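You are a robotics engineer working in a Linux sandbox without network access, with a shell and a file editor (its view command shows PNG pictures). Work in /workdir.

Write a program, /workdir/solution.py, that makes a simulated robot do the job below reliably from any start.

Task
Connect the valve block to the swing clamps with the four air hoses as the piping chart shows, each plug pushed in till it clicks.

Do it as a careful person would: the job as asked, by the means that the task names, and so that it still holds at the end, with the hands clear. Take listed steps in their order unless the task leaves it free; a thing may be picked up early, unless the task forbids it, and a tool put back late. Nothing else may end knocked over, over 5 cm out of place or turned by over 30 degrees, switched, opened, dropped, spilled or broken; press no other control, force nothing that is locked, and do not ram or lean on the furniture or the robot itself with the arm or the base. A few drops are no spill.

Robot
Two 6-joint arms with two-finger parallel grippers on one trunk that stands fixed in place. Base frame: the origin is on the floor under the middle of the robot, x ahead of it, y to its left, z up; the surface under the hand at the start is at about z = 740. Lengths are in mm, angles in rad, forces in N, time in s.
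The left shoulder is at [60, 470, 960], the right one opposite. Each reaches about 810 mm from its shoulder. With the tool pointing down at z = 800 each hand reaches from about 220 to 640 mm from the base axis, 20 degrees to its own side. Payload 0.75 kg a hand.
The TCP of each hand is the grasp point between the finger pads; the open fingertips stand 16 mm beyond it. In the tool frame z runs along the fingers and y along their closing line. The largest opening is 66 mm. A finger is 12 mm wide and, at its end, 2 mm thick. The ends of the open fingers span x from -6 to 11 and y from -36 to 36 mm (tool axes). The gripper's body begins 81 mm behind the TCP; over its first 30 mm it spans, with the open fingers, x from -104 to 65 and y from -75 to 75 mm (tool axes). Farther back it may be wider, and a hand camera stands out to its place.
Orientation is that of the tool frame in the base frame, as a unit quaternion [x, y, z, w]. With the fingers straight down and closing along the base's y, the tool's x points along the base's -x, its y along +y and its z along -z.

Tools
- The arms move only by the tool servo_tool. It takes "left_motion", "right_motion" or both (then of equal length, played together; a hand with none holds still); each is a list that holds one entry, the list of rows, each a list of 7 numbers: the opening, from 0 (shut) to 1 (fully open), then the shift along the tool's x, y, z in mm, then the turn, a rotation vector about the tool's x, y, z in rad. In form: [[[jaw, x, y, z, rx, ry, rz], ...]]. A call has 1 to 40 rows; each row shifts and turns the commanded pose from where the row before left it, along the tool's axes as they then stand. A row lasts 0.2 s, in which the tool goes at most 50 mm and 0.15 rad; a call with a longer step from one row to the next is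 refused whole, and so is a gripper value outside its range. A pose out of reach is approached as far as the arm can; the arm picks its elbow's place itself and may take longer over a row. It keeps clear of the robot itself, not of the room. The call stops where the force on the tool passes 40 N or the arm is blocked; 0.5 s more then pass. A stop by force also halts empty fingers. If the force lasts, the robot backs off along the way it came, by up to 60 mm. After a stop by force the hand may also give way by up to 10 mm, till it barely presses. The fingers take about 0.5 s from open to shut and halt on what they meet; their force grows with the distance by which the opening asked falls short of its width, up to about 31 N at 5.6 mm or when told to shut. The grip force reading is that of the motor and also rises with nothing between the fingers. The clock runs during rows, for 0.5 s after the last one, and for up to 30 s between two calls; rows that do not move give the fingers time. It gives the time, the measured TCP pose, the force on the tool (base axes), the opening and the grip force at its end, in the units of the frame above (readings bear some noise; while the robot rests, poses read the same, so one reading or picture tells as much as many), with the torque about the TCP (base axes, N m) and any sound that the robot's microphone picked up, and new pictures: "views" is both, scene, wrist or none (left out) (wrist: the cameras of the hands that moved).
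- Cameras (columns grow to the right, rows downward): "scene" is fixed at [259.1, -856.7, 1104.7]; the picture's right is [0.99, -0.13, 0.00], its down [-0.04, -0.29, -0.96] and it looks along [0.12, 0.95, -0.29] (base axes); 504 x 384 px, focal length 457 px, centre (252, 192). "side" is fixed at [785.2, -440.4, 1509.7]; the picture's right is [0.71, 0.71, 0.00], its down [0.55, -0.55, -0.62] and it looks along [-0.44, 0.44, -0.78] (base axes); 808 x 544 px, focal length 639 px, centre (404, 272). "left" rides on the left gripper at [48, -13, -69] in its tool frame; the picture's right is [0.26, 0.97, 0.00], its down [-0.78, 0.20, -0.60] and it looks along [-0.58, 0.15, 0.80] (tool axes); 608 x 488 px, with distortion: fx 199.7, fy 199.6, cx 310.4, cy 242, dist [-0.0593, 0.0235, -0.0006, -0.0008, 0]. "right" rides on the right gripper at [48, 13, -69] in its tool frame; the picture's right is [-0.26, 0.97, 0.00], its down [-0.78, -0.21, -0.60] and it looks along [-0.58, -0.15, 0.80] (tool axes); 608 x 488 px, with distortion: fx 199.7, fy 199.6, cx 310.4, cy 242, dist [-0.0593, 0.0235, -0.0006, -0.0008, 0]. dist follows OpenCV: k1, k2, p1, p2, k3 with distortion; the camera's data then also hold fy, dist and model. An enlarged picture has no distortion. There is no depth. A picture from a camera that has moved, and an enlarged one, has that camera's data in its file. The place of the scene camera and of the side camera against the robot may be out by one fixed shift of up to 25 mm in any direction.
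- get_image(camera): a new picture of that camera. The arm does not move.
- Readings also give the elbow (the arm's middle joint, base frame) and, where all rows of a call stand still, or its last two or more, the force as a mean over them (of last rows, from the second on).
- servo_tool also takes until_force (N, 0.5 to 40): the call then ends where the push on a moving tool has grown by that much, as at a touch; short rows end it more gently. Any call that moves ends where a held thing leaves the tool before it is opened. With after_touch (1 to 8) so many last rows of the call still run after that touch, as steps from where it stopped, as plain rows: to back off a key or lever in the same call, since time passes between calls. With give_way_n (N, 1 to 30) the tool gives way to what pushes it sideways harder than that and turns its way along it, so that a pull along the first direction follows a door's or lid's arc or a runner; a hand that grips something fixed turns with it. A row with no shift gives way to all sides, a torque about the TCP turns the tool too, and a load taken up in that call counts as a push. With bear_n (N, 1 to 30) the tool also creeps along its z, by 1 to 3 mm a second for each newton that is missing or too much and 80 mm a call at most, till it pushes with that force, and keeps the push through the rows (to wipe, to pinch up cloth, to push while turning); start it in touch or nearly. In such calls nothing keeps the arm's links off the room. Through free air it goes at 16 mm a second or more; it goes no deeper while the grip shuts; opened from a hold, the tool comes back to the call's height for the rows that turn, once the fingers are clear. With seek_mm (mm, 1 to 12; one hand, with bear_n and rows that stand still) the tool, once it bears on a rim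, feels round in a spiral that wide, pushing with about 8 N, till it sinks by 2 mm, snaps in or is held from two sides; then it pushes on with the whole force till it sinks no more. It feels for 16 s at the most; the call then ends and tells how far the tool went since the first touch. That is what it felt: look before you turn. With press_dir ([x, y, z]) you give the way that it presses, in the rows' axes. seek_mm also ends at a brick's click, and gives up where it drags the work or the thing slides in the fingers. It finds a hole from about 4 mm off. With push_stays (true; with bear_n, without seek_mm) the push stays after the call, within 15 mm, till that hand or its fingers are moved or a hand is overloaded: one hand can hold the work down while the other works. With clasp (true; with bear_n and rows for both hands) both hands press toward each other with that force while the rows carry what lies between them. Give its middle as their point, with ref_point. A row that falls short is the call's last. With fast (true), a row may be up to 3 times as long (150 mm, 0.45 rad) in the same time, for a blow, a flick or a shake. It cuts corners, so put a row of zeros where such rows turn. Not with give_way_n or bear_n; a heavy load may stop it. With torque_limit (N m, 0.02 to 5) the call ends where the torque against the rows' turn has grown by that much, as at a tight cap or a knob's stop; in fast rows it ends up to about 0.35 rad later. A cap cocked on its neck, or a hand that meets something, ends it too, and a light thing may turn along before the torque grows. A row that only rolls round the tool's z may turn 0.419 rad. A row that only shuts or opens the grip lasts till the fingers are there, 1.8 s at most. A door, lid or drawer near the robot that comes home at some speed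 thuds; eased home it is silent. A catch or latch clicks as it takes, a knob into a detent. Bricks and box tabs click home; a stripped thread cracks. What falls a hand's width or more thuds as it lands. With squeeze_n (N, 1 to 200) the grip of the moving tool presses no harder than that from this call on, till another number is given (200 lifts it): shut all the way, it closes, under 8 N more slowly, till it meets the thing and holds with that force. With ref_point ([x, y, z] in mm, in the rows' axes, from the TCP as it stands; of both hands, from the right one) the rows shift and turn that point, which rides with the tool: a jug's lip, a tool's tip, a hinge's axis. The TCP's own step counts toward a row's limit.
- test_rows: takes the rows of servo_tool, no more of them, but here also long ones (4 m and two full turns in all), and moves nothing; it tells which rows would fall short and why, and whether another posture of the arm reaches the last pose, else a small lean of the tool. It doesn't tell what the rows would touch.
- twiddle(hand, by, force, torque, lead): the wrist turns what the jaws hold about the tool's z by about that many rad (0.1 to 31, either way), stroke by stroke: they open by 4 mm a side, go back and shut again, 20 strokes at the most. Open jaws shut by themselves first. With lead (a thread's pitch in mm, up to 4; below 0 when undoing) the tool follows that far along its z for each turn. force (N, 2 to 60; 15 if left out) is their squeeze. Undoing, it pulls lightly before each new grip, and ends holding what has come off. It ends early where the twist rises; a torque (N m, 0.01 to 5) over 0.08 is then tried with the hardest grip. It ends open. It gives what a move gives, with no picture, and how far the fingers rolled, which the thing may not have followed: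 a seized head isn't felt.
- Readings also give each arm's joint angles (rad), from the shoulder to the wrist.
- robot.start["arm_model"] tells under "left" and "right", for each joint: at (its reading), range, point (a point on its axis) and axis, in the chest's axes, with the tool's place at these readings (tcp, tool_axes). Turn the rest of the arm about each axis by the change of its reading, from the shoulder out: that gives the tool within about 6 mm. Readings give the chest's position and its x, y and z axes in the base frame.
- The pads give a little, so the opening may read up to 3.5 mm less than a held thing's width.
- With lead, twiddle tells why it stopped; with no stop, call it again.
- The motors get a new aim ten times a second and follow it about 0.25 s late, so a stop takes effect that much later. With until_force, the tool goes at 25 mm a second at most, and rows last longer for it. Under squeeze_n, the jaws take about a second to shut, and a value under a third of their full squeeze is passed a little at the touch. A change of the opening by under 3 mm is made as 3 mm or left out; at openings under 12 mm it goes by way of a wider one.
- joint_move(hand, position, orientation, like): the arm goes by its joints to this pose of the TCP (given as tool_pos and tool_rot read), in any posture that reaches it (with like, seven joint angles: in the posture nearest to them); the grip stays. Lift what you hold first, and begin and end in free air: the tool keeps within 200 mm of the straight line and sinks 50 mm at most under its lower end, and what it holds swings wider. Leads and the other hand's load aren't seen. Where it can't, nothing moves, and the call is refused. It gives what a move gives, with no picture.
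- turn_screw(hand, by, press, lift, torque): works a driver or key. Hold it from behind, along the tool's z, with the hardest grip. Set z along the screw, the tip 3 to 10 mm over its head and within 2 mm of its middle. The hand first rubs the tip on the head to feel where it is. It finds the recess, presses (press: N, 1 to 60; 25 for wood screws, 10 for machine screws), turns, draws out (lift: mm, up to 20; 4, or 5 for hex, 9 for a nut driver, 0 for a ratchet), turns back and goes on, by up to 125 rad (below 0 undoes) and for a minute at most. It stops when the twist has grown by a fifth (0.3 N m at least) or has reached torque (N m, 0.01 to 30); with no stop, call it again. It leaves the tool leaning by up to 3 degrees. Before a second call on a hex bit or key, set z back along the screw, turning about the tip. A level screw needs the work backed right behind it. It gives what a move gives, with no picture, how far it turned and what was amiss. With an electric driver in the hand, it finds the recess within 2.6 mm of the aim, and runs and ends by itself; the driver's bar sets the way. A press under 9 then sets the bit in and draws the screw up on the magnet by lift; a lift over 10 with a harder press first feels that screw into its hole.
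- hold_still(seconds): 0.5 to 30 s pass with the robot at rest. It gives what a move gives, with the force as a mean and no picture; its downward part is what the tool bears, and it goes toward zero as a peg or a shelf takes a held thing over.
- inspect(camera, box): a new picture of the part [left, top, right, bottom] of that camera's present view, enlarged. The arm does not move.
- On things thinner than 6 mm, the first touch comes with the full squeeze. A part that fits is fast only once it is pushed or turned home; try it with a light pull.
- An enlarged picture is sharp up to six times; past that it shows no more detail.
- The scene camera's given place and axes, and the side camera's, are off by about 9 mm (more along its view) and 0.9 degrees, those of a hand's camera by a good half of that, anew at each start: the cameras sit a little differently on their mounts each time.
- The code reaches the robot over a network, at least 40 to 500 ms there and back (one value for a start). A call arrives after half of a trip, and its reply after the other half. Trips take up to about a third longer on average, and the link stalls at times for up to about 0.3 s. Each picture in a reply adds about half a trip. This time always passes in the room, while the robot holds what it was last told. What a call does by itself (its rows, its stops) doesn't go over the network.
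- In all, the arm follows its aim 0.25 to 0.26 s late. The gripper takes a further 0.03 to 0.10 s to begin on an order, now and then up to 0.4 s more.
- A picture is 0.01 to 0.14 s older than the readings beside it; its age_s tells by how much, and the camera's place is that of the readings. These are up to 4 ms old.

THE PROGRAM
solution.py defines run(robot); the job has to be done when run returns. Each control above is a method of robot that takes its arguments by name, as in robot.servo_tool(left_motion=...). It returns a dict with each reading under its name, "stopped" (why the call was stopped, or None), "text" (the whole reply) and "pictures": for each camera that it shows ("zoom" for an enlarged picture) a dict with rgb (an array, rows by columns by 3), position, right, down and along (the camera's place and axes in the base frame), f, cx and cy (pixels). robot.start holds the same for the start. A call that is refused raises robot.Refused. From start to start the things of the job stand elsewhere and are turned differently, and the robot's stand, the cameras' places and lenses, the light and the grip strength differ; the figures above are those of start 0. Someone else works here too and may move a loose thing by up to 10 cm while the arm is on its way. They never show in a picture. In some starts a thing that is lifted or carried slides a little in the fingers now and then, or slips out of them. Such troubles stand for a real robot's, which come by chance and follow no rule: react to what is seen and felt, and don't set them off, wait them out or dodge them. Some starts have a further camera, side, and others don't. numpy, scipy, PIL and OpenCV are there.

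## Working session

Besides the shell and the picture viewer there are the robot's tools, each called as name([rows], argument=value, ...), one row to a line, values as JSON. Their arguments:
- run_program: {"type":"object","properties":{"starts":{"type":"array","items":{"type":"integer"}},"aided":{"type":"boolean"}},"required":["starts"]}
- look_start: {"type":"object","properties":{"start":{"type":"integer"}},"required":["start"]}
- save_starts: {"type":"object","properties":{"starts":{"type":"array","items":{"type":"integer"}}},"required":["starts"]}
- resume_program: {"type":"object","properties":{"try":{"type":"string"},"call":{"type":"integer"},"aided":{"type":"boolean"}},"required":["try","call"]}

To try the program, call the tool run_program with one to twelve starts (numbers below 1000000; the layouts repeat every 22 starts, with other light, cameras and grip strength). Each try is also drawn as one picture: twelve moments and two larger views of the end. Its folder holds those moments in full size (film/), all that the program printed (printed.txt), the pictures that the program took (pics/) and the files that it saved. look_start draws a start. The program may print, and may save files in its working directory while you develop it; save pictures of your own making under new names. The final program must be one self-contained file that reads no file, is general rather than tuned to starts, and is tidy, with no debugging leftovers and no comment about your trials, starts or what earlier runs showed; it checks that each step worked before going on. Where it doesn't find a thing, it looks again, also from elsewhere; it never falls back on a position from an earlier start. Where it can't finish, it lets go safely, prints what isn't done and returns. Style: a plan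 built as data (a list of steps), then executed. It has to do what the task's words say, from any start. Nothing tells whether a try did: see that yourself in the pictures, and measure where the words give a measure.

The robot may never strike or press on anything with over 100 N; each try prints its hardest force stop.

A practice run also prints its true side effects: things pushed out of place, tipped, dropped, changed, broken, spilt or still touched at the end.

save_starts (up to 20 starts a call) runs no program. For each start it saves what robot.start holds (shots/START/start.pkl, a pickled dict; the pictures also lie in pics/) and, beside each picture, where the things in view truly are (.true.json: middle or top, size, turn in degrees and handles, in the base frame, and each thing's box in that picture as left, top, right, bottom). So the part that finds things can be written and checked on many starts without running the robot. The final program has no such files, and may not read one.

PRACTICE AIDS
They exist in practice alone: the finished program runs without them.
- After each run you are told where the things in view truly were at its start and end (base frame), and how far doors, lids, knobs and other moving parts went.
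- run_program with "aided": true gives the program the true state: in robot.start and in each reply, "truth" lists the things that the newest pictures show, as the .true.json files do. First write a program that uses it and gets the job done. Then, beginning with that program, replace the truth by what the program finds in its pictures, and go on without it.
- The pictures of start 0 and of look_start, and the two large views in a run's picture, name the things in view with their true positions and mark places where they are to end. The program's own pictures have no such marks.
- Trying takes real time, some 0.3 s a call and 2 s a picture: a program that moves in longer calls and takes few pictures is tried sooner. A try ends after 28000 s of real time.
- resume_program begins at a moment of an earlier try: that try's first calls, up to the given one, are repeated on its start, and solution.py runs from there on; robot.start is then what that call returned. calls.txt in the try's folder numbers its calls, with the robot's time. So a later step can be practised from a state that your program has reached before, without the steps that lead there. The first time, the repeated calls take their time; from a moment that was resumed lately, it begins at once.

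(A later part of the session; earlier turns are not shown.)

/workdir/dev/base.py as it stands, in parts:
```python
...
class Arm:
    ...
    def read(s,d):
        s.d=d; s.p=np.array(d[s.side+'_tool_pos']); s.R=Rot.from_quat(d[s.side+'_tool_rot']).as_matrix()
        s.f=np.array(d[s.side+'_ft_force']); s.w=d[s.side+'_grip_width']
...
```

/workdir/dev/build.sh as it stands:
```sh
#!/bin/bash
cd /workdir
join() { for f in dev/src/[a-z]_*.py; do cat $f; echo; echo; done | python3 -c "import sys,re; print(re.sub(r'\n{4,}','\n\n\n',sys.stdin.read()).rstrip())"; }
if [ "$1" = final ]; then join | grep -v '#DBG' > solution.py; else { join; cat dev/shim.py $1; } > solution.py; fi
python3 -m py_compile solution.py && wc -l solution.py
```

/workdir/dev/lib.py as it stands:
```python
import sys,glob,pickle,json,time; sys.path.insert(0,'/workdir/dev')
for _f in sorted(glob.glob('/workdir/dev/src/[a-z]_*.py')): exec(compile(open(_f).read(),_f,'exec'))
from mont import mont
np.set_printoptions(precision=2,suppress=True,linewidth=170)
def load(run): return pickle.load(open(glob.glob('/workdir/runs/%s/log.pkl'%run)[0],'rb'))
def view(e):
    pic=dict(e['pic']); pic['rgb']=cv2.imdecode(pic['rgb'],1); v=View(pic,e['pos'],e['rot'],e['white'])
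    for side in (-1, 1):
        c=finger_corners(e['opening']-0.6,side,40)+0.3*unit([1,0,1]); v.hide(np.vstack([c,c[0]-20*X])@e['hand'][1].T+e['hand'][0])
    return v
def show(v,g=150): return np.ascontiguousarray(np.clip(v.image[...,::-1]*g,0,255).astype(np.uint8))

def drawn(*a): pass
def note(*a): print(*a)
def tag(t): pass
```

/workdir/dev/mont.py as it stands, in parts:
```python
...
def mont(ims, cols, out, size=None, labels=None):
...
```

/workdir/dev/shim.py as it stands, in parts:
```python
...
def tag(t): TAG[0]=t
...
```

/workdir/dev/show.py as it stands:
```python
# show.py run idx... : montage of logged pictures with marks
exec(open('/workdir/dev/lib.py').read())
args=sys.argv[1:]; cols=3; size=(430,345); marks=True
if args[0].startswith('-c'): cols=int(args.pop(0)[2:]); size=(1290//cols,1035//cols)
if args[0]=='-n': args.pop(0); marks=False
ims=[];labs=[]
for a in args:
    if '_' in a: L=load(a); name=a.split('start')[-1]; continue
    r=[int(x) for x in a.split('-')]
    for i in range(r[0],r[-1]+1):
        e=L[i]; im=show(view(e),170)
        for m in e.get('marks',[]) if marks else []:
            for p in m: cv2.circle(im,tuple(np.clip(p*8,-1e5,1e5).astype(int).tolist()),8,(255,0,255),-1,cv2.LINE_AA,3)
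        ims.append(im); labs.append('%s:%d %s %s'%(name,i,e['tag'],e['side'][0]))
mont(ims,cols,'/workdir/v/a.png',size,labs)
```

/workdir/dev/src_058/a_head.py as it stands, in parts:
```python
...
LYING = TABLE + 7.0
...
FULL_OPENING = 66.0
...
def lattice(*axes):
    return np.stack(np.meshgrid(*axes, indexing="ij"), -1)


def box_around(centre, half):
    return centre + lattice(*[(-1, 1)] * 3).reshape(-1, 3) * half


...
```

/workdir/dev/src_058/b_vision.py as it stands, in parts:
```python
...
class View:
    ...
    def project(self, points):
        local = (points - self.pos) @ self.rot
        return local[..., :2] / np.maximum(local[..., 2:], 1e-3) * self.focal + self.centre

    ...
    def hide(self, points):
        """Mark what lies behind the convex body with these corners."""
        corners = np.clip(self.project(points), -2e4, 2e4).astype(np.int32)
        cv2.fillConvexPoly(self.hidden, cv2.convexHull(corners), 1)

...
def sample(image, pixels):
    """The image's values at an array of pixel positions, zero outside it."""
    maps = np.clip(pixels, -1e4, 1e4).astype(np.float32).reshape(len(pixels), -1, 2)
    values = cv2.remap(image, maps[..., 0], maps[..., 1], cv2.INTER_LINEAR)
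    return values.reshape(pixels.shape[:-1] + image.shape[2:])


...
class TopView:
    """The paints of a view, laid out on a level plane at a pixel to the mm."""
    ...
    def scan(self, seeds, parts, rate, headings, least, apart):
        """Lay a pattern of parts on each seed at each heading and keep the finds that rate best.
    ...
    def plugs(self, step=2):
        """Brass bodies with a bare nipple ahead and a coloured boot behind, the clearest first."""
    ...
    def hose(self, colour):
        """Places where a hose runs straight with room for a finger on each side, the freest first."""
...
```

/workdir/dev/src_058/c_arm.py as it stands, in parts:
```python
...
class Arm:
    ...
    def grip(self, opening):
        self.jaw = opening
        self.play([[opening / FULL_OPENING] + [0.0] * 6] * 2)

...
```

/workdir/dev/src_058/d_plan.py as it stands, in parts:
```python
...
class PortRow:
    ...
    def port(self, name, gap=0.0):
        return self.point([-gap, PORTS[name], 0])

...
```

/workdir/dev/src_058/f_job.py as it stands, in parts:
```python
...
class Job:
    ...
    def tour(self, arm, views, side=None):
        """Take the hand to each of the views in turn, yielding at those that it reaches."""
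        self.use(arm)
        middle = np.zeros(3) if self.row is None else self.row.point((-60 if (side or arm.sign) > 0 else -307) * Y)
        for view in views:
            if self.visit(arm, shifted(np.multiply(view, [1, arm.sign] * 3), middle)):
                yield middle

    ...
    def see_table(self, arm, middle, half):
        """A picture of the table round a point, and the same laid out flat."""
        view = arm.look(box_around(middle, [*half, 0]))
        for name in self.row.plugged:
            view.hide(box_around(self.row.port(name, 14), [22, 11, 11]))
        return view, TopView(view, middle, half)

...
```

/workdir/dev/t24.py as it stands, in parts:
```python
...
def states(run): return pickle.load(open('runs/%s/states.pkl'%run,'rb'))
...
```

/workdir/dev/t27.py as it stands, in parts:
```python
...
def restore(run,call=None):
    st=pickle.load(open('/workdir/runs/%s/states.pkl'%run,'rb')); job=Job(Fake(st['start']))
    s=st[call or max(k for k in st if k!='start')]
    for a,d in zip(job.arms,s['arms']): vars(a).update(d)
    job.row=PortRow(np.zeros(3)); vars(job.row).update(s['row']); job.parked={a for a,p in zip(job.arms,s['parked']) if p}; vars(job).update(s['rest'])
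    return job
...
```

run_program(starts=[234,235,236,237,238,239,240,241,242,243,244])

```text
start 234: the program ran to its end; ended at 759 s after 590 calls; force stops 1, the hardest at 40 N; side effects: none; picture: runs/058_start234/film.png
truly, at the start (base frame, mm): red air hose middle [471.0, -86.0, 743.0]; red hose plug middle [441.0, 158.0, 747.0], turned 61.0 degrees; red hose plug middle [501.0, -330.0, 747.0], turned 41.0 degrees; blue air hose middle [326.0, -210.0, 743.0]; blue hose plug middle [314.0, 34.0, 747.0], turned 27.0 degrees; blue hose plug middle [342.0, -456.0, 747.0], turned 52.0 degrees; yellow air hose middle [459.0, -163.0, 743.0]; yellow hose plug middle [427.0, 80.0, 747.0], turned 56.0 degrees; yellow hose plug middle [495.0, -406.0, 747.0], turned 142.0 degrees; green air hose middle [437.0, -258.0, 743.0]; green hose plug middle [387.0, -17.0, 747.0], turned 164.0 degrees; green hose plug middle [488.0, -498.0, 747.0], turned 166.0 degrees
truly, at the end (base frame, mm): red air hose middle [426.0, -159.0, 761.0]; red hose plug middle [535.0, -15.0, 785.0], turned 88.0 degrees; red hose plug middle [535.0, -290.0, 785.0], turned 90.0 degrees; blue air hose middle [413.0, -158.0, 762.0]; blue hose plug middle [535.0, -55.0, 785.0], turned 83.0 degrees; blue hose plug middle [535.0, -250.0, 785.0], turned 77.0 degrees; yellow air hose middle [429.0, -244.0, 769.0]; yellow hose plug middle [535.0, -95.0, 785.0], turned 83.0 degrees; yellow hose plug middle [535.0, -400.0, 785.0], turned -84.0 degrees; green air hose middle [417.0, -242.0, 764.0]; green hose plug middle [535.0, -135.0, 785.0], turned 84.0 degrees; green hose plug middle [535.0, -360.0, 785.0], turned 89.0 degrees
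All four hoses are connected.

start 235: the program ran to its end; ended at 645 s after 471 calls; force stops 0; side effects: none; picture: runs/058_start235/film.png
truly, at the start (base frame, mm): red air hose middle [347.0, 0.0, 745.0]; red hose plug middle [384.0, 240.0, 747.0], turned 151.0 degrees; red hose plug middle [332.0, -240.0, 747.0], turned 139.0 degrees; blue air hose middle [232.0, -131.0, 743.0]; blue hose plug middle [219.0, 113.0, 747.0], turned 27.0 degrees; blue hose plug middle [250.0, -377.0, 747.0], turned 52.0 degrees; yellow air hose middle [376.0, -91.0, 745.0]; yellow hose plug middle [341.0, 150.0, 747.0], turned 7.0 degrees; yellow hose plug middle [402.0, -330.0, 747.0], turned 24.0 degrees; green air hose middle [396.0, -74.0, 743.0]; green hose plug middle [436.0, 168.0, 747.0], turned 169.0 degrees; green hose plug middle [358.0, -316.0, 747.0], turned 173.0 degrees; piping chart middle [686.0, 35.0, 873.0], turned -80.0 degrees
truly, at the end (base frame, mm): red air hose middle [329.0, -16.0, 762.0]; red hose plug middle [435.0, 135.0, 785.0], turned -100.0 degrees; red hose plug middle [435.0, -140.0, 785.0], turned -88.0 degrees; blue air hose middle [323.0, -37.0, 766.0]; blue hose plug middle [435.0, 95.0, 785.0], turned -89.0 degrees; blue hose plug middle [435.0, -100.0, 785.0], turned -89.0 degrees; yellow air hose middle [332.0, -87.0, 763.0]; yellow hose plug middle [435.0, 55.0, 785.0], turned -90.0 degrees; yellow hose plug middle [435.0, -250.0, 785.0], turned -91.0 degrees; green air hose middle [325.0, -80.0, 764.0]; green hose plug middle [435.0, 15.0, 785.0], turned -89.0 degrees; green hose plug middle [435.0, -210.0, 785.0], turned -106.0 degrees
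All four hoses are connected.

start 236: the program ran to its end; ended at 690 s after 564 calls; force stops 0; side effects: none; picture: runs/058_start236/film.png
truly, at the start (base frame, mm): red air hose middle [431.0, -127.0, 745.0]; red hose plug middle [382.0, 113.0, 747.0], turned 143.0 degrees; red hose plug middle [470.0, -370.0, 747.0], turned 72.0 degrees; blue air hose middle [278.0, -200.0, 743.0]; blue hose plug middle [297.0, 44.0, 747.0], turned 20.0 degrees; blue hose plug middle [263.0, -446.0, 747.0], turned 45.0 degrees; yellow air hose middle [473.0, -168.0, 745.0]; yellow hose plug middle [510.0, 76.0, 747.0], turned 16.0 degrees; yellow hose plug middle [413.0, -403.0, 747.0], turned -152.0 degrees; green air hose middle [413.0, -237.0, 743.0]; green hose plug middle [466.0, 2.0, 747.0], turned 168.0 degrees; green hose plug middle [377.0, -480.0, 747.0], turned 173.0 degrees
truly, at the end (base frame, mm): red air hose middle [377.0, -167.0, 762.0]; red hose plug middle [485.0, -15.0, 785.0], turned -89.0 degrees; red hose plug middle [485.0, -290.0, 785.0], turned -89.0 degrees; blue air hose middle [363.0, -157.0, 764.0]; blue hose plug middle [485.0, -55.0, 785.0], turned -87.0 degrees; blue hose plug middle [485.0, -250.0, 785.0], turned 88.0 degrees; yellow air hose middle [381.0, -240.0, 766.0]; yellow hose plug middle [485.0, -95.0, 785.0], turned 90.0 degrees; yellow hose plug middle [485.0, -400.0, 785.0], turned -88.0 degrees; green air hose middle [373.0, -232.0, 765.0]; green hose plug middle [485.0, -135.0, 785.0], turned -90.0 degrees; green hose plug middle [485.0, -360.0, 785.0], turned -86.0 degrees
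connect a valve port: the right arm did not get through: stopped in row 6 (right hand): the held thing left the tool; the commanded pose is now the measured one
connect a valve port: the left arm did not get through: stopped in row 8 (left hand): the held thing left the tool; the commanded pose is now the measured one
All four hoses are connected.

start 237: the program ran to its end; ended at 565 s after 456 calls; force stops 0; side effects: none; picture: runs/058_start237/film.png
truly, at the start (base frame, mm): red air hose middle [443.0, -175.0, 743.0]; red hose plug middle [477.0, 68.0, 747.0], turned 28.0 degrees; red hose plug middle [408.0, -418.0, 747.0], turned 29.0 degrees; blue air hose middle [272.0, -119.0, 743.0]; blue hose plug middle [264.0, 126.0, 747.0], turned 26.0 degrees; blue hose plug middle [284.0, -365.0, 747.0], turned 51.0 degrees; yellow air hose middle [436.0, -44.0, 744.0]; yellow hose plug middle [453.0, 201.0, 747.0], turned 75.0 degrees; yellow hose plug middle [429.0, -289.0, 747.0], turned -89.0 degrees; green air hose middle [356.0, -90.0, 743.0]; green hose plug middle [378.0, 155.0, 747.0], turned 147.0 degrees; green hose plug middle [335.0, -334.0, 747.0], turned 149.0 degrees
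truly, at the end (base frame, mm): red air hose middle [376.0, -59.0, 762.0]; red hose plug middle [485.0, 85.0, 785.0], turned 161.0 degrees; red hose plug middle [485.0, -190.0, 785.0], turned -104.0 degrees; blue air hose middle [363.0, -59.0, 763.0]; blue hose plug middle [485.0, 45.0, 785.0], turned 86.0 degrees; blue hose plug middle [485.0, -150.0, 785.0], turned 51.0 degrees; yellow air hose middle [381.0, -147.0, 762.0]; yellow hose plug middle [485.0, 5.0, 785.0], turned -89.0 degrees; yellow hose plug middle [485.0, -300.0, 785.0], turned 82.0 degrees; green air hose middle [367.0, -138.0, 766.0]; green hose plug middle [485.0, -35.0, 785.0], turned -92.0 degrees; green hose plug middle [485.0, -260.0, 785.0], turned 82.0 degrees; ramp shoe middle [430.0, -710.0, 759.0], turned 90.0 degrees; flat shoe middle [530.0, -710.0, 759.0], turned -86.0 degrees
All four hoses are connected.

start 238: the program ran to its end; ended at 878 s after 862 calls; force stops 1, the hardest at 40 N; side effects: none; picture: runs/058_start238/film.png
truly, at the start (base frame, mm): red air hose middle [447.0, -80.0, 746.0]; red hose plug middle [524.0, 153.0, 747.0], turned 165.0 degrees; red hose plug middle [392.0, -318.0, 747.0], turned -7.0 degrees; blue air hose middle [306.0, -112.0, 743.0]; blue hose plug middle [353.0, 128.0, 747.0], turned 13.0 degrees; blue hose plug middle [263.0, -354.0, 747.0], turned 38.0 degrees; yellow air hose middle [425.0, -101.0, 743.0]; yellow hose plug middle [431.0, 144.0, 747.0], turned 30.0 degrees; yellow hose plug middle [439.0, -345.0, 747.0], turned 152.0 degrees; green air hose middle [341.0, -277.0, 743.0]; green hose plug middle [338.0, -31.0, 747.0], turned 153.0 degrees; green hose plug middle [346.0, -522.0, 747.0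], turned 155.0 degrees; piping chart middle [762.0, -102.0, 873.0], turned -99.0 degrees
truly, at the end (base frame, mm): red air hose middle [395.0, -141.0, 761.0]; red hose plug middle [485.0, -15.0, 785.0], turned 90.0 degrees; red hose plug middle [485.0, -290.0, 785.0], turned 90.0 degrees; blue air hose middle [404.0, -106.0, 766.0]; blue hose plug middle [372.0, -119.0, 754.0], turned -113.0 degrees; blue hose plug middle [485.0, -55.0, 785.0], turned -90.0 degrees; yellow air hose middle [394.0, -225.0, 764.0]; yellow hose plug middle [485.0, -95.0, 785.0], turned -88.0 degrees; yellow hose plug middle [485.0, -400.0, 785.0], turned -91.0 degrees; green air hose middle [367.0, -238.0, 763.0]; green hose plug middle [485.0, -135.0, 785.0], turned -46.0 degrees; green hose plug middle [485.0, -360.0, 785.0], turned -88.0 degrees
connect a clamp port: the blue hose can't be reached
connect a clamp port: the blue hose can't be reached
connect a clamp port: the blue hose can't be reached
make good a clamp port: the blue hose can't be reached
make good a clamp port: the blue hose can't be reached
make good a clamp port: the blue hose can't be reached
make good a clamp port: the blue hose can't be reached
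make good a clamp port: the blue hose can't be reached
make good a clamp port: the blue hose can't be reached
make good a clamp port: the blue hose can't be reached
make good a clamp port: the blue hose can't be reached
make good a clamp port: the blue hose can't be reached
Not connected: port A

start 239: the program ran to its end; ended at 588 s after 463 calls; force stops 0; side effects: none; picture: runs/058_start239/film.png
truly, at the start (base frame, mm): red air hose middle [381.0, -120.0, 743.0]; red hose plug middle [383.0, 125.0, 747.0], turned 51.0 degrees; red hose plug middle [379.0, -365.0, 747.0], turned 22.0 degrees; blue air hose middle [389.0, 5.0, 745.0]; blue hose plug middle [339.0, 244.0, 747.0], turned 12.0 degrees; blue hose plug middle [448.0, -233.0, 747.0], turned -79.0 degrees; yellow air hose middle [431.0, -168.0, 743.0]; yellow hose plug middle [431.0, 76.0, 747.0], turned -169.0 degrees; yellow hose plug middle [431.0, -413.0, 747.0], turned -170.0 degrees; green air hose middle [310.0, 17.0, 743.0]; green hose plug middle [287.0, 261.0, 747.0], turned 157.0 degrees; green hose plug middle [334.0, -228.0, 747.0], turned 160.0 degrees
truly, at the end (base frame, mm): red air hose middle [376.0, -61.0, 762.0]; red hose plug middle [485.0, 85.0, 785.0], turned -91.0 degrees; red hose plug middle [485.0, -190.0, 785.0], turned -17.0 degrees; blue air hose middle [363.0, -56.0, 763.0]; blue hose plug middle [485.0, 45.0, 785.0], turned 116.0 degrees; blue hose plug middle [485.0, -150.0, 785.0], turned -95.0 degrees; yellow air hose middle [385.0, -138.0, 766.0]; yellow hose plug middle [485.0, 5.0, 785.0], turned -94.0 degrees; yellow hose plug middle [485.0, -300.0, 785.0], turned -89.0 degrees; green air hose middle [366.0, -141.0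, 769.0]; green hose plug middle [485.0, -35.0, 785.0], turned -90.0 degrees; green hose plug middle [485.0, -260.0, 785.0], turned -89.0 degrees; ramp shoe middle [430.0, -710.0, 759.0], turned 90.0 degrees; flat shoe middle [530.0, -710.0, 759.0], turned -86.0 degrees
All four hoses are connected.

start 240: the program ran to its end; ended at 674 s after 509 calls; force stops 0; side effects: none; picture: runs/058_start240/film.png
truly, at the start (base frame, mm): red air hose middle [308.0, 22.0, 743.0]; red hose plug middle [302.0, 264.0, 747.0], turned -30.0 degrees; red hose plug middle [307.0, -221.0, 747.0], turned 7.0 degrees; blue air hose middle [223.0, 16.0, 743.0]; blue hose plug middle [212.0, 261.0, 747.0], turned 27.0 degrees; blue hose plug middle [238.0, -230.0, 747.0], turned 52.0 degrees; yellow air hose middle [376.0, 11.0, 743.0]; yellow hose plug middle [343.0, 255.0, 747.0], turned 56.0 degrees; yellow hose plug middle [413.0, -231.0, 747.0], turned 145.0 degrees; green air hose middle [355.0, -79.0, 744.0]; green hose plug middle [282.0, 155.0, 747.0], turned -139.0 degrees; green hose plug middle [393.0, -318.0, 747.0], turned 36.0 degrees; piping chart middle [719.0, 57.0, 873.0], turned -78.0 degrees
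truly, at the end (base frame, mm): red air hose middle [323.0, -8.0, 771.0]; red hose plug middle [435.0, 135.0, 785.0], turned -65.0 degrees; red hose plug middle [435.0, -140.0, 785.0], turned 91.0 degrees; blue air hose middle [312.0, -4.0, 763.0]; blue hose plug middle [435.0, 95.0, 785.0], turned -88.0 degrees; blue hose plug middle [435.0, -100.0, 785.0], turned -89.0 degrees; yellow air hose middle [330.0, -94.0, 768.0]; yellow hose plug middle [435.0, 55.0, 785.0], turned 77.0 degrees; yellow hose plug middle [435.0, -250.0, 785.0], turned 81.0 degrees; green air hose middle [317.0, -89.0, 766.0]; green hose plug middle [435.0, 15.0, 785.0], turned -86.0 degrees; green hose plug middle [435.0, -210.0, 785.0], turned 10.0 degrees; ramp shoe middle [380.0, -660.0, 759.0], turned 90.0 degrees; flat shoe middle [480.0, -660.0, 759.0], turned -86.0 degrees; flat shoe middle [380.0, -750.0, 759.0], turned -96.0 degrees; ramp shoe middle [480.0, -750.0, 759.0], turned -80.0 degrees
connect a clamp port: the plug has slipped out of the fingers
All four hoses are connected.

start 241: the program ran to its end; ended at 664 s after 457 calls; force stops 0; side effects: none; picture: runs/058_start241/film.png
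truly, at the start (base frame, mm): red air hose middle [422.0, -236.0, 745.0]; red hose plug middle [465.0, 1.0, 747.0], turned 161.0 degrees; red hose plug middle [393.0, -473.0, 747.0], turned 177.0 degrees; blue air hose middle [310.0, -62.0, 743.0]; blue hose plug middle [317.0, 183.0, 747.0], turned 25.0 degrees; blue hose plug middle [308.0, -307.0, 747.0], turned 35.0 degrees; yellow air hose middle [436.0, -197.0, 743.0]; yellow hose plug middle [418.0, 47.0, 747.0], turned 36.0 degrees; yellow hose plug middle [475.0, -439.0, 747.0], turned 131.0 degrees; green air hose middle [333.0, -167.0, 744.0]; green hose plug middle [301.0, 76.0, 747.0], turned -73.0 degrees; green hose plug middle [350.0, -413.0, 747.0], turned 135.0 degrees
truly, at the end (base frame, mm): red air hose middle [377.0, -109.0, 761.0]; red hose plug middle [485.0, 35.0, 785.0], turned 165.0 degrees; red hose plug middle [486.0, -240.0, 785.0], turned -95.0 degrees; blue air hose middle [362.0, -105.0, 764.0]; blue hose plug middle [485.0, -5.0, 785.0], turned -97.0 degrees; blue hose plug middle [485.0, -200.0, 785.0], turned -89.0 degrees; yellow air hose middle [380.0, -193.0, 765.0]; yellow hose plug middle [485.0, -45.0, 785.0], turned -89.0 degrees; yellow hose plug middle [485.0, -350.0, 785.0], turned -89.0 degrees; green air hose middle [365.0, -193.0, 766.0]; green hose plug middle [485.0, -85.0, 785.0], turned -90.0 degrees; green hose plug middle [485.0, -310.0, 785.0], turned -89.0 degrees; ramp shoe middle [430.0, -760.0, 759.0], turned 90.0 degrees
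All four hoses are connected.

start 242: the program ran to its end; ended at 673 s after 497 calls; force stops 0; side effects: none; picture: runs/058_start242/film.png
truly, at the start (base frame, mm): red air hose middle [419.0, -2.0, 743.0]; red hose plug middle [458.0, 240.0, 747.0], turned 63.0 degrees; red hose plug middle [381.0, -244.0, 747.0], turned 33.0 degrees; blue air hose middle [336.0, -2.0, 745.0]; blue hose plug middle [371.0, 239.0, 747.0], turned 44.0 degrees; blue hose plug middle [281.0, -242.0, 747.0], turned -95.0 degrees; yellow air hose middle [452.0, -127.0, 744.0]; yellow hose plug middle [410.0, 114.0, 747.0], turned -71.0 degrees; yellow hose plug middle [475.0, -371.0, 747.0], turned 70.0 degrees; green air hose middle [310.0, -125.0, 743.0]; green hose plug middle [306.0, 118.0, 747.0], turned -174.0 degrees; green hose plug middle [317.0, -368.0, 747.0], turned 158.0 degrees
truly, at the end (base frame, mm): red air hose middle [376.0, -59.0, 760.0]; red hose plug middle [485.0, 85.0, 785.0], turned 89.0 degrees; red hose plug middle [485.0, -190.0, 784.0], turned 128.0 degrees; blue air hose middle [365.0, -54.0, 759.0]; blue hose plug middle [485.0, 45.0, 785.0], turned -50.0 degrees; blue hose plug middle [485.0, -150.0, 784.0], turned -94.0 degrees; yellow air hose middle [382.0, -149.0, 761.0]; yellow hose plug middle [485.0, 5.0, 785.0], turned -89.0 degrees; yellow hose plug middle [485.0, -300.0, 785.0], turned 88.0 degrees; green air hose middle [366.0, -138.0, 766.0]; green hose plug middle [485.0, -35.0, 785.0], turned -89.0 degrees; green hose plug middle [485.0, -260.0, 785.0], turned -91.0 degrees
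All four hoses are connected.

start 243: the program ran to its end; ended at 700 s after 441 calls; force stops 0; side effects: none; picture: runs/058_start243/film.png
truly, at the start (base frame, mm): red air hose middle [330.0, -16.0, 744.0]; red hose plug middle [331.0, 229.0, 747.0], turned 1.0 degrees; red hose plug middle [332.0, -261.0, 747.0], turned -89.0 degrees; blue air hose middle [346.0, -188.0, 744.0]; blue hose plug middle [405.0, 49.0, 747.0], turned -103.0 degrees; blue hose plug middle [289.0, -427.0, 747.0], turned -4.0 degrees; yellow air hose middle [357.0, -91.0, 746.0]; yellow hose plug middle [363.0, 148.0, 747.0], turned -105.0 degrees; yellow hose plug middle [400.0, -329.0, 747.0], turned 74.0 degrees; green air hose middle [403.0, 2.0, 743.0]; green hose plug middle [392.0, 248.0, 747.0], turned 131.0 degrees; green hose plug middle [434.0, -241.0, 747.0], turned 146.0 degrees; piping chart middle [710.0, 53.0, 873.0], turned -102.0 degrees
truly, at the end (base frame, mm): red air hose middle [324.0, -9.0, 769.0]; red hose plug middle [435.0, 135.0, 785.0], turned -42.0 degrees; red hose plug middle [435.0, -140.0, 785.0], turned -58.0 degrees; blue air hose middle [320.0, -29.0, 765.0]; blue hose plug middle [435.0, 95.0, 785.0], turned 88.0 degrees; blue hose plug middle [435.0, -100.0, 785.0], turned -90.0 degrees; yellow air hose middle [329.0, -97.0, 769.0]; yellow hose plug middle [435.0, 55.0, 785.0], turned -53.0 degrees; yellow hose plug middle [435.0, -250.0, 785.0], turned -71.0 degrees; green air hose middle [321.0, -82.0, 765.0]; green hose plug middle [435.0, 15.0, 785.0], turned -89.0 degrees; green hose plug middle [435.0, -210.0, 785.0], turned -90.0 degrees; flat shoe middle [480.0, -660.0, 759.0], turned -86.0 degrees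; ramp shoe middle [480.0, -750.0, 759.0], turned -80.0 degrees
All four hoses are connected.

start 244: the program ran to its end; ended at 652 s after 487 calls; force stops 0; side effects: none; picture: runs/058_start244/film.png
truly, at the start (base frame, mm): red air hose middle [387.0, -65.0, 744.0]; red hose plug middle [402.0, 180.0, 747.0], turned 78.0 degrees; red hose plug middle [367.0, -310.0, 747.0], turned -95.0 degrees; blue air hose middle [307.0, -239.0, 743.0]; blue hose plug middle [266.0, 2.0, 747.0], turned 34.0 degrees; blue hose plug middle [351.0, -481.0, 747.0], turned 59.0 degrees; yellow air hose middle [470.0, -25.0, 743.0]; yellow hose plug middle [468.0, 221.0, 747.0], turned 49.0 degrees; yellow hose plug middle [476.0, -270.0, 747.0], turned 135.0 degrees; green air hose middle [374.0, -224.0, 743.0]; green hose plug middle [314.0, 13.0, 747.0], turned -165.0 degrees; green hose plug middle [436.0, -460.0, 747.0], turned -152.0 degrees; piping chart middle [740.0, -178.0, 873.0], turned -85.0 degrees
truly, at the end (base frame, mm): red air hose middle [376.0, -109.0, 762.0]; red hose plug middle [485.0, 35.0, 785.0], turned -90.0 degrees; red hose plug middle [485.0, -240.0, 785.0], turned -89.0 degrees; blue air hose middle [370.0, -132.0, 763.0]; blue hose plug middle [485.0, -5.0, 785.0], turned -87.0 degrees; blue hose plug middle [485.0, -200.0, 785.0], turned -90.0 degrees; yellow air hose middle [387.0, -183.0, 762.0]; yellow hose plug middle [485.0, -45.0, 785.0], turned 89.0 degrees; yellow hose plug middle [485.0, -350.0, 785.0], turned 87.0 degrees; green air hose middle [366.0, -190.0, 766.0]; green hose plug middle [485.0, -85.0, 785.0], turned -89.0 degrees; green hose plug middle [485.0, -310.0, 785.0], turned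 -90.0 degrees; ramp shoe middle [430.0, -760.0, 759.0], turned 90.0 degrees
All four hoses are connected.
```

```bash
cd /workdir; cp dev/sol_055.py solution.py; python3 dev/sum.py 058_start238 | cut -c1-200 | head -24; python3 dev/sum.py 052_start106 | cut -c1-200; grep -E " over " runs/058_start238/dbg.txt | sed 's/array//g; s/  */ /g' | cut -c1-150 | head -34; grep -E "stage|transfer" runs/058_start238/dbg.txt | sed 's/array//g; s/  */ /g' | cut -c1-220 | head -8
```

```text
## 058_start238
   secure A c58 p15 *r 3.9 h-100 p40 r0 w14.3/3.6 | 4 green c89 p22 *l 7.6 h268 p20 r0 w14.4/2. r 0.0 h40 p30 r0 w14.6/0.9 in7.4 F20,0,-1,0,0 pull0.2 ok
   3 yellow c159 p38 l 8.9 h88 p30 r-10 w13.9/3. in5.4 !stopped in row 4 (left hand): the force on the tool passe | started 3 c195 p46 PRESS r 0.0 h-0 p25.0 r0.0 w9.5 F22,0,0,0,3 pull0.1 ok
   1 red c231 p52 l 6.1 h72 p25 r-10 w14.0/3.7 in5. F20,0,-1,0,0 pull0.2 ok
   2 blue c292 p67 r 4.7 h-80 p20 r-10 w12.5/0.8 in5.2 F20,0,-1,0,0 pull0.2 ok
   B red c343 p80 r 0.2 h-112 p30 r0 w14.1/1.5 in5. F20,0,-1,0,0 pull0.2 ok
   D yellow c394 p93 r 3.3 h-80 p30 r0 w14.3/1. in4.9 F20,0,4,0,0 pull0.1 ok
   C green c446 p106 r 7.7 h-40 p20 r-10 w14.0/4.4 in5.5 F20,0,-1,0,0 pull0.2 ok
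   A blue c506 p121 *r 17.6 h-36 p20 r0 w3.5/5.8 -> c549 p131 port the blue hose can't be reached
   A blue c573 p137 -> c573 p137 port the blue hose can't be reached
   A blue c597 p143 -> c597 p143 port the blue hose can't be reached
   plugged {'A': [inf], 'B': [0.5], 'C': [0.75], 'D': [-0.25]}
   plugged {'A': [inf, inf], 'B': [0.5, 1.0], 'C': [0.75, 1.25], 'D': [-0.25, 0.5]}
   plugged {'A': [inf, inf, inf], 'B': [0.5, 1.0, 0.75], 'C': [0.75, 1.25, 1.0], 'D': [-0.25, 0.5, 0.25]}
    -> c610 p146 A
   plugged {'1': [0.5], '2': [0.0], '3': [-0.5], '4': [0.0]}
   A blue c637 p153 -> c637 p153 clamp port the blue hose can't be reached
   A blue c661 p159 -> c661 p159 clamp port the blue hose can't be reached
   A blue c685 p165 -> c685 p165 clamp port the blue hose can't be reached
   A blue c709 p171 -> c709 p171 clamp port the blue hose can't be reached
   A blue c733 p177 -> c733 p177 clamp port the blue hose can't be reached
   A blue c757 p183 -> c757 p183 clamp port the blue hose can't be reached
   plugged {'A': [inf], 'B': [0.75], 'C': [1.0], 'D': [0.0]}
   plugged {'A': [inf, inf], 'B': [0.75, 1.25], 'C': [1.0, 1.0], 'D': [0.0, 0.5]}
## 052_start106
   secure A c58 p15 *r 4.5 h-102 p20 r0 w3.4/4.5 | 4 green c81 p20 *l 7.8 h260 p20 r0 w14.4/3. r 0.0 h36 p30 r0 w14.4/2.4 in7. F20,0,4,0,0 pull0.3 ok
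   1 red c155 p36 l 6.5 h72 p25 r-10 w14.1/3.1 in5.1 F20,0,-1,0,0 pull0.2 ok
   3 yellow c198 p46 *l 6.7 h268 p20 r0 w14.4/0.5 l 6.3 h52 p30 r0 w14.4/1.7 in0.5 in0.8 in0.5 in8.1 F20,0,-1,0,0 pull0.2 ok
   2 blue c284 p65 l 6.1 h56 p30 r0 w14.4/1.1 in7.8 F20,0,4,0,0 pull0.2 ok
   A blue c329 p75 *r 9.6 h-205 p40 r0 w3.4/8.1 r 1.8 h-56 p30 r-10 w14.1/1.7 in5.2 F20,0,-1,0,0 pull0.6 ok
   D yellow c395 p90 r 2.8 h-44 p30 r0 w14.4/1.3 in7.8 F20,0,-1,0,0 pull0.1 ok
   B red c437 p100 r 1.5 h-56 p30 r0 w14.4/0.7 in5.5 | started B c473 p108 PRESS r 1.5 h-1 p30.0 r-10.0 w9.5 F22,0,-1,0,0 pull0.1 ok
   C green c500 p113 r 6.9 h-56 p25 r-10 w14.1/2.4 in5.1 F20,0,-1,0,0 pull0.2 ok
   plugged {'A': [0.0], 'B': [0.25], 'C': [-0.25], 'D': [-0.5]}
   plugged {'1': [0.25], '2': [-0.5], '3': [-0.5], '4': [0.0]}
[53 c58 p15] over [('D', ([ 436.3, -343.3]), -88, 0.96), ('C', ([ 342.3, -523.3]), -88, 0.93), ('B', ([ 390.3, -315.3]), -100, 0.91), ('A', ([ 262.3, 
[84 c86 p21] over [('3', ([430.3, 136.8]), 88, 0.99), ('1', ([522.3, 146.8]), 76, 0.98), ('2', ([342.3, 88.8]), 76, 0.92), ('4', ([338.3, -37.2]), 80,
[86 c89 p22] over [('3', ([430.3, 136.8]), 88, 0.99), ('1', ([522.3, 146.8]), 76, 0.98), ('2', ([340.3, 89.6]), 76, 0.98), ('4', ([336.3, -38.4]), 88,
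[128 c115 p28] over [('4', ([388.3, 43.5]), 40, 0.9)]
[182 c159 p38] over [('1', ([522.3, 147.2]), 76, 0.99), ('3', ([430.3, 137.2]), 88, 0.98), ('2', ([432.3, -30.8]), 120, 0.65)]
[270 c228 p51] over [('1', ([522.3, 147.8]), 72, 0.99), ('2', ([ 426.3, -114.2]), 128, 0.27)]
[272 c231 p52] over [('1', ([522.3, 147.8]), 72, 0.99), ('2', ([ 426.3, -114.2]), 128, 0.27)]
[331 c274 p62] over []
[333 c277 p63] over []
[339 c283 p64] over [('2', ([ 252.3, -319.1]), -84, 0.42)]
[341 c286 p65] over [('2', ([ 252.3, -319.1]), -84, 0.42)]
[343 c289 p66] over [('2', ([ 252.3, -319.6]), -80, 0.45)]
[345 c292 p67] over [('2', ([ 252.3, -319.6]), -80, 0.45)]
[399 c334 p77] over [('D', ([ 436.3, -392. ]), -92, 0.98), ('B', ([ 384.3, -330. ]), -112, 0.88), ('C', ([ 340.3, -422. ]), -36, 0.88)]
[400 c337 p78] over [('D', ([ 436.3, -392. ]), -92, 0.98), ('B', ([ 384.3, -330. ]), -112, 0.88), ('C', ([ 340.3, -422. ]), -36, 0.88)]
[403 c340 p79] over [('D', ([ 436.3, -392. ]), -92, 0.98), ('B', ([ 382.3, -329.2]), -112, 0.97), ('C', ([ 340.3, -421.2]), -36, 0.95)]
[405 c343 p80] over [('D', ([ 436.3, -392. ]), -92, 0.98), ('B', ([ 382.3, -329.2]), -112, 0.97), ('C', ([ 340.3, -421.2]), -36, 0.95)]
[453 c385 p90] over [('D', ([ 438.3, -399.7]), -80, 0.99), ('C', ([ 340.3, -421.7]), -36, 0.9)]
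[455 c388 p91] over [('D', ([ 438.3, -399.7]), -80, 0.99), ('C', ([ 340.3, -421.7]), -36, 0.9)]
[457 c391 p92] over [('D', ([ 438.3, -399.7]), -80, 0.99), ('C', ([ 340.3, -422.1]), -40, 0.99)]
[459 c394 p93] over [('D', ([ 438.3, -399.7]), -80, 0.99), ('C', ([ 340.3, -422.1]), -40, 0.99)]
[508 c437 p103] over [('C', ([ 340.3, -422.8]), -36, 0.92)]
[509 c440 p104] over [('C', ([ 340.3, -422.8]), -36, 0.92)]
[511 c443 p105] over [('C', ([ 340.3, -422.2]), -40, 0.97)]
[513 c446 p106] over [('C', ([ 340.3, -422.2]), -40, 0.97)]
[560 c489 p116] over []
[562 c492 p117] over []
[564 c495 p118] over []
[565 c498 p119] over []
[570 c503 p120] over []
[572 c506 p121] over []
[603 c532 p126] over []
[605 c535 p127] over []
[607 c538 p128] over []
[53 c60 p15] stage right 3.9 Grasp(heading=-100, pitch=40, roll=0) Find(pos=([ 262.3, -353.3, 747. ]), heading=-100, colour='blue', score=0.8022283) [ 298.9 -390.6 745.5 -100. 40. 0. ]
[86 c91 p22] stage left 7.6 Grasp(heading=268, pitch=20, roll=0) Find(pos=([336.3, -38.4, 747. ]), heading=88, colour='green', score=0.5854621) [383.5 42.3 745.5 198. 20. 0. ]
[131 c119 p28] transfer right 0.0 Grasp(heading=40, pitch=30, roll=0) Find(pos=([388.3, 43.5, 747. ]), heading=40, colour='green', score=0.89860946) [ 476.7 -138.8 780.1 -0.3 30. 0. ]
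[182 c161 p38] transfer left 8.9 Grasp(heading=88, pitch=30, roll=-10) Find(pos=([430.3, 137.2, 747. ]), heading=88, colour='yellow', score=0.98424625) [ 476.9 -101.1 780.7 -0.3 30. -30. ]
[272 c233 p52] transfer left 6.1 Grasp(heading=72, pitch=25, roll=-10) Find(pos=([522.3, 147.8, 747. ]), heading=72, colour='red', score=0.9943264) [477.3 -19.6 780.1 -0.3 25. -10. ]
[345 c294 p67] transfer right 4.7 Grasp(heading=-80, pitch=20, roll=-10) Find(pos=([ 252.3, -319.6, 747. ]), heading=-80, colour='blue', score=0.4474328) [477.1 -58.8 780.1 -0.3 20. 0. ]
[405 c345 p80] transfer right 0.2 Grasp(heading=-112, pitch=30, roll=0) Find(pos=([ 382.3, -329.2, 747. ]), heading=-112, colour='red', score=0.9699971) [ 475.9 -291.6 780.1 -0.3 30. -10. ]
[459 c396 p93] transfer right 3.3 Grasp(heading=-80, pitch=30, roll=0) Find(pos=([ 438.3, -399.7, 747. ]), heading=-80, colour='yellow', score=0.991231) [ 475.4 -403.7 781.1 -0.3 30. -40. ]
```

```bash
cd /workdir; python3 dev/show.py -c4 -n 058_start238 22 25 28 31 38 51 62 66 77 116 118 132
```

```text
(no output)
```

View /workdir/v/a.png

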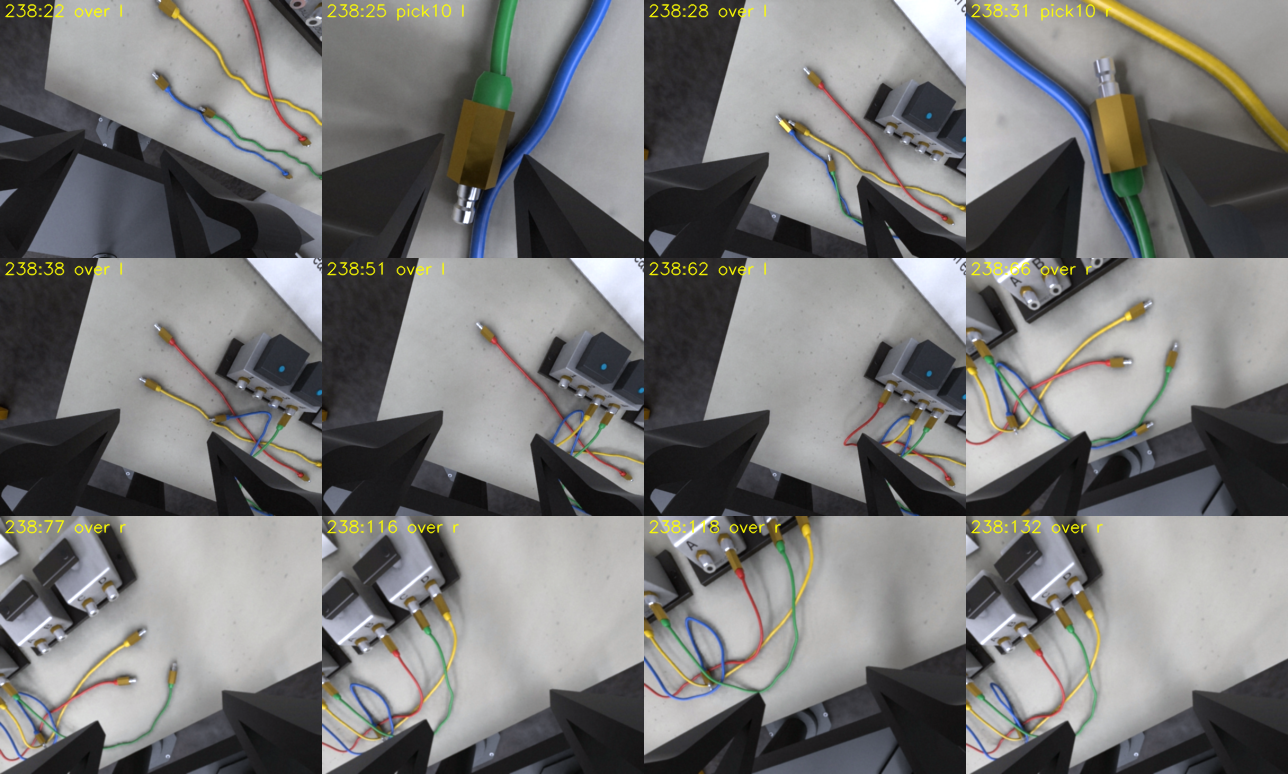

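```bash
cd /workdir; cat > dev/t30.py <<'EOF'
import sys; sys.argv=sys.argv[:1]
exec(open('/workdir/dev/t27.py').read())
def covered(self):
    def rate(body, boot):
        return (body[:, :1] - body[:, 2:3]) * boot[:, 1:5]
    parts = [lattice([-10, -6, -2, 2, 6, 10], [-5.5, -2, 2, 5.5]), lattice([-14.5, -17, -19.5], [-2.5, 0, 2.5])]
    seeds = cv2.blur(self.masks[..., 0] - self.masks[..., 2], (11, 11)) > 0.3
    return self.scan(seeds, parts, rate, np.arange(0, 360, 8), 0.15, 15)
def top_of(job,e):
    v=view(e)
    for name in job.row.plugged: v.hide(box_around(job.row.port(name, 14), [22, 11, 11]))
    return TopView(v,np.array([job.row.origin[0]-110,e['hand'][0][1],LYING]),(190,230))
if __name__=='__main__':
  run='058_start238'; L=load(run); st=pickle.load(open('/workdir/runs/%s/states.pkl'%run,'rb')); keys=sorted(k for k in st if k!='start')
  ims=[];labs=[]
  for i in [38,51,62,63,64,65,66,67,116,117,118,119,120,121,132,133,134,135,136,137]:
    e=L[i]; job=restore(run,max(k for k in keys if k<=e['call'])); t=top_of(job,e)
    f=lambda fs:[(tuple(p.pos[:2].round().astype(int).tolist()),int(p.heading),round(float(p.score),2)) for p in fs if p.colour=='blue']
    print(i,e['side'],'plugs',f(t.plugs()),'covered',f(covered(t)),'holds',len(t.hose('blue')))
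    if i in (51,62,63,66,116,118,119,121,134,135,136,137):
        im=np.clip(sample(view(e).image,view(e).project(t.points))[::-1,::-1,::-1]*170,0,255).astype(np.uint8)
        ims.append(np.ascontiguousarray(im)); labs.append(str(i))
  mont(ims,4,'/workdir/v/a.png',(322,266),labs)
EOF
python3 dev/t30.py
```

```text
38 left plugs [((432, -31), 120, 0.65)] covered [((432, -30), 120, 0.69)] holds 7
51 left plugs [((426, -114), 128, 0.27)] covered [] holds 10
62 left plugs [] covered [] holds 9
63 left plugs [] covered [] holds 7
64 right plugs [((252, -319), -84, 0.83)] covered [((251, -319), -80, 0.49)] holds 5
65 right plugs [((250, -319), -88, 0.66)] covered [((250, -319), -88, 0.4)] holds 2
66 right plugs [((252, -320), -80, 0.89)] covered [((250, -320), -80, 0.53)] holds 15
67 right plugs [] covered [] holds 0
116 right plugs [] covered [] holds 0
117 right plugs [] covered [] holds 0
118 right plugs [] covered [] holds 21
119 right plugs [] covered [] holds 0
120 left plugs [] covered [] holds 8
121 left plugs [] covered [] holds 5
132 right plugs [] covered [] holds 0
133 right plugs [] covered [] holds 0
134 right plugs [] covered [] holds 12
135 right plugs [] covered [] holds 0
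136 left plugs [] covered [] holds 7
137 left plugs [] covered [] holds 13
```

View /workdir/v/a.png

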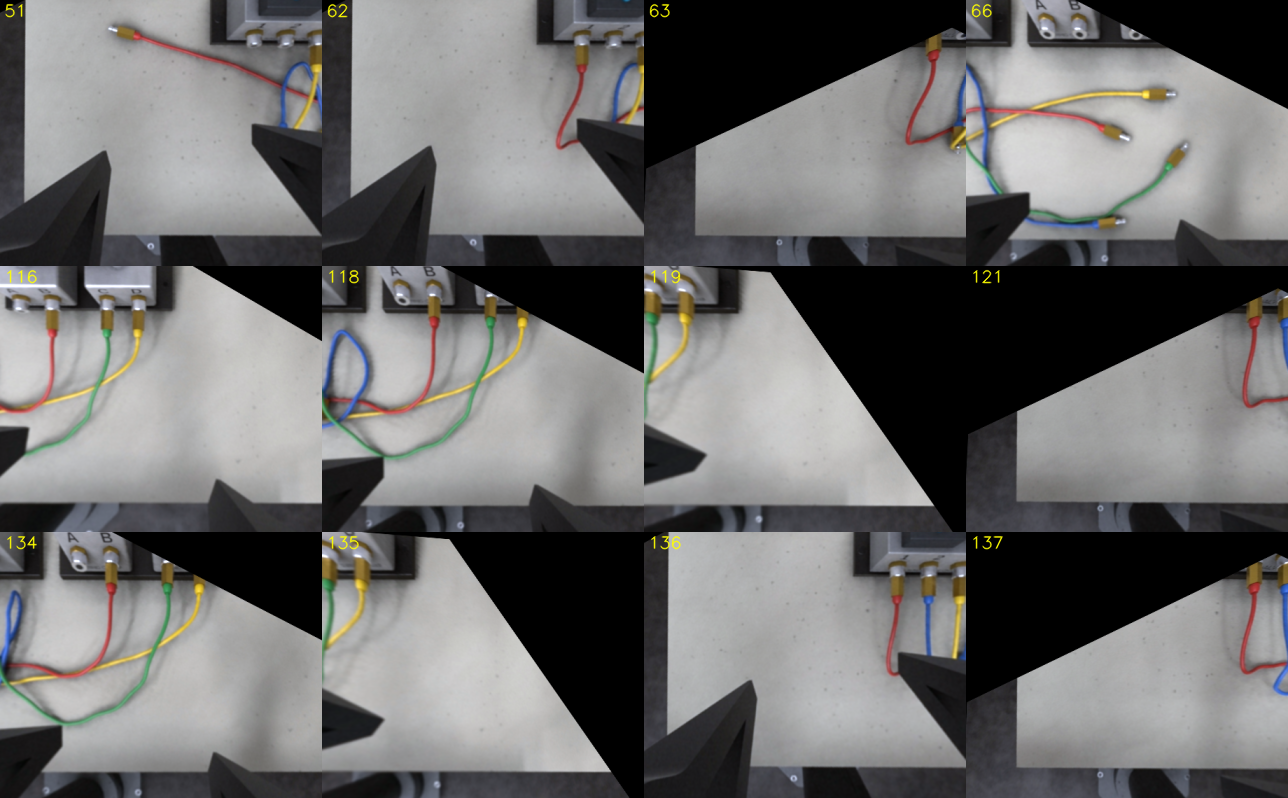

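```bash
cd /workdir; grep -n -E "DONE|=====" runs/058_start238/dbg.txt | head -18 | tr '\n' ';'; cat > dev/x238.py <<'EOF'
import os
RESUME=('058_start238',int(open('/workdir/dev/call.txt').read()))
def EXPERIMENT(job):
    for arm in job.arms[::-1]:
        if arm.jaw < FULL_OPENING: arm.grip(FULL_OPENING)
        for v in [(-130,-110,200,0,10,0),(-150,-130,150,20,20,0),(-200,-170,150,20,30,0),(-110,-70,160,40,10,0),(-160,-60,140,50,15,-15)]:
            for _ in job.tour(arm,[v]):
                tag(str(v)); top=job.see_table(arm, np.array([job.row.origin[0] - 110, arm.pos[1], LYING]), (190, 230))[1]
                print(arm.side,v,arm.stance[3].round(),[(p.colour,p.pos[:2].round(),p.heading,round(p.score,2)) for p in top.plugs()])
EOF
python3 - <<'EOF'
import pickle
st=pickle.load(open('/workdir/runs/058_start238/states.pkl','rb')); print([k for k in st if k!='start' and (262<k<280 or 478<k<492)])
EOF
```

```text
14:[53 c58 p15] ===== secure A;26:[86 c89 p22] ===== 4 green;70:[172 c151 p37] DONE 4;72:[182 c159 p38] ===== 3 yellow;104:[227 c195 p46] ===== started 3;130:[259 c219 p50] DONE 3;133:[272 c231 p52] ===== 1 red;167:[322 c267 p61] DONE 1;174:[345 c292 p67] ===== 2 blue;208:[390 c327 p76] DONE 2;213:[405 c343 p80] ===== B red;247:[446 c378 p89] DONE B;252:[459 c394 p93] ===== D yellow;288:[499 c430 p102] DONE D;293:[513 c446 p106] ===== C green;327:[552 c482 p115] DONE C;334:[572 c506 p121] ===== A blue;357:[634 c573 p137] ===== A blue;[263, 264, 265, 266, 267, 274, 277, 479, 480, 481, 482, 489]
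```

```bash
cd /workdir; echo 274 > dev/call.txt; sed -i "s#int(open('/workdir/dev/call.txt').read())#274#" dev/x238.py; dev/build.sh dev/x238.py
```

```text
1548 solution.py
```

resume_program(try="058_start238", call=274)

```text
start 238: the program ran to its end; ended at 348 s after 20 calls; force stops 1, the hardest at 40 N; side effects: none; picture: runs/059_start238/film.png
truly, at the start (base frame, mm): red air hose middle [447.0, -80.0, 746.0]; red hose plug middle [524.0, 153.0, 747.0], turned 165.0 degrees; red hose plug middle [392.0, -318.0, 747.0], turned -7.0 degrees; blue air hose middle [306.0, -112.0, 743.0]; blue hose plug middle [353.0, 128.0, 747.0], turned 13.0 degrees; blue hose plug middle [263.0, -354.0, 747.0], turned 38.0 degrees; yellow air hose middle [425.0, -101.0, 743.0]; yellow hose plug middle [431.0, 144.0, 747.0], turned 30.0 degrees; yellow hose plug middle [439.0, -345.0, 747.0], turned 152.0 degrees; green air hose middle [341.0, -277.0, 743.0]; green hose plug middle [338.0, -31.0, 747.0], turned 153.0 degrees; green hose plug middle [346.0, -522.0, 747.0], turned 155.0 degrees; piping chart middle [762.0, -102.0, 873.0], turned -99.0 degrees
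truly, at the end (base frame, mm): red air hose middle [402.0, -111.0, 756.0]; red hose plug middle [485.0, -15.0, 786.0], turned 90.0 degrees; red hose plug middle [384.0, -330.0, 747.0], turned -35.0 degrees; blue air hose middle [357.0, -160.0, 745.0]; blue hose plug middle [374.0, -74.0, 753.0], turned 112.0 degrees; blue hose plug middle [256.0, -323.0, 748.0], turned -172.0 degrees; yellow air hose middle [410.0, -177.0, 754.0]; yellow hose plug middle [485.0, -95.0, 785.0], turned -90.0 degrees; yellow hose plug middle [439.0, -393.0, 747.0], turned -180.0 degrees; green air hose middle [320.0, -232.0, 753.0]; green hose plug middle [485.0, -135.0, 785.0], turned -119.0 degrees; green hose plug middle [350.0, -419.0, 747.0], turned -134.0 degrees
right (-130, -110, 200, 0, 10, 0) -0.0 [('green', array([ 346., -418.]), -40, 0.99), ('yellow', array([ 436., -394.]), -96, 0.97), ('red', array([ 380., -328.]), -112, 0.92), ('blue', array([372., -72.]), 176, 0.76), ('yellow', array([ 434., -376.]), 108, 0.3), ('yellow', array([372., -44.]), 164, 0.27)]
right (-150, -130, 150, 20, 20, 0) -20.0 [('yellow', array([ 434., -394.]), -84, 0.95), ('red', array([ 378., -330.]), -112, 0.89), ('green', array([ 346., -416.]), -32, 0.88), ('blue', array([372., -74.]), 172, 0.6), ('yellow', array([ 432., -378.]), 108, 0.29)]
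right (-200, -170, 150, 20, 30, 0) -20.0 [('red', array([ 378., -328.]), -112, 0.97), ('blue', array([ 250., -324.]), -80, 0.93), ('blue', array([374., -74.]), 172, 0.68), ('yellow', array([ 432., -372.]), -92, 0.59)]
right (-110, -70, 160, 40, 10, 0) -41.0 [('red', array([ 380., -328.]), -112, 0.99), ('yellow', array([ 434., -392.]), -92, 0.98), ('green', array([ 344., -418.]), -40, 0.91), ('blue', array([372., -70.]), 172, 0.65), ('yellow', array([366., -36.]), -168, 0.34), ('yellow', array([ 432., -376.]), 108, 0.29), ('green', array([ 250., -324.]), -176, 0.29)]
right (-160, -60, 140, 50, 15, -15) -50.0 [('red', array([ 380., -327.]), -112, 0.99), ('blue', array([ 250., -321.]), -80, 0.92), ('yellow', array([ 434., -379.]), -92, 0.75), ('blue', array([374., -67.]), 168, 0.53), ('green', array([ 344., -415.]), -32, 0.34)]
```

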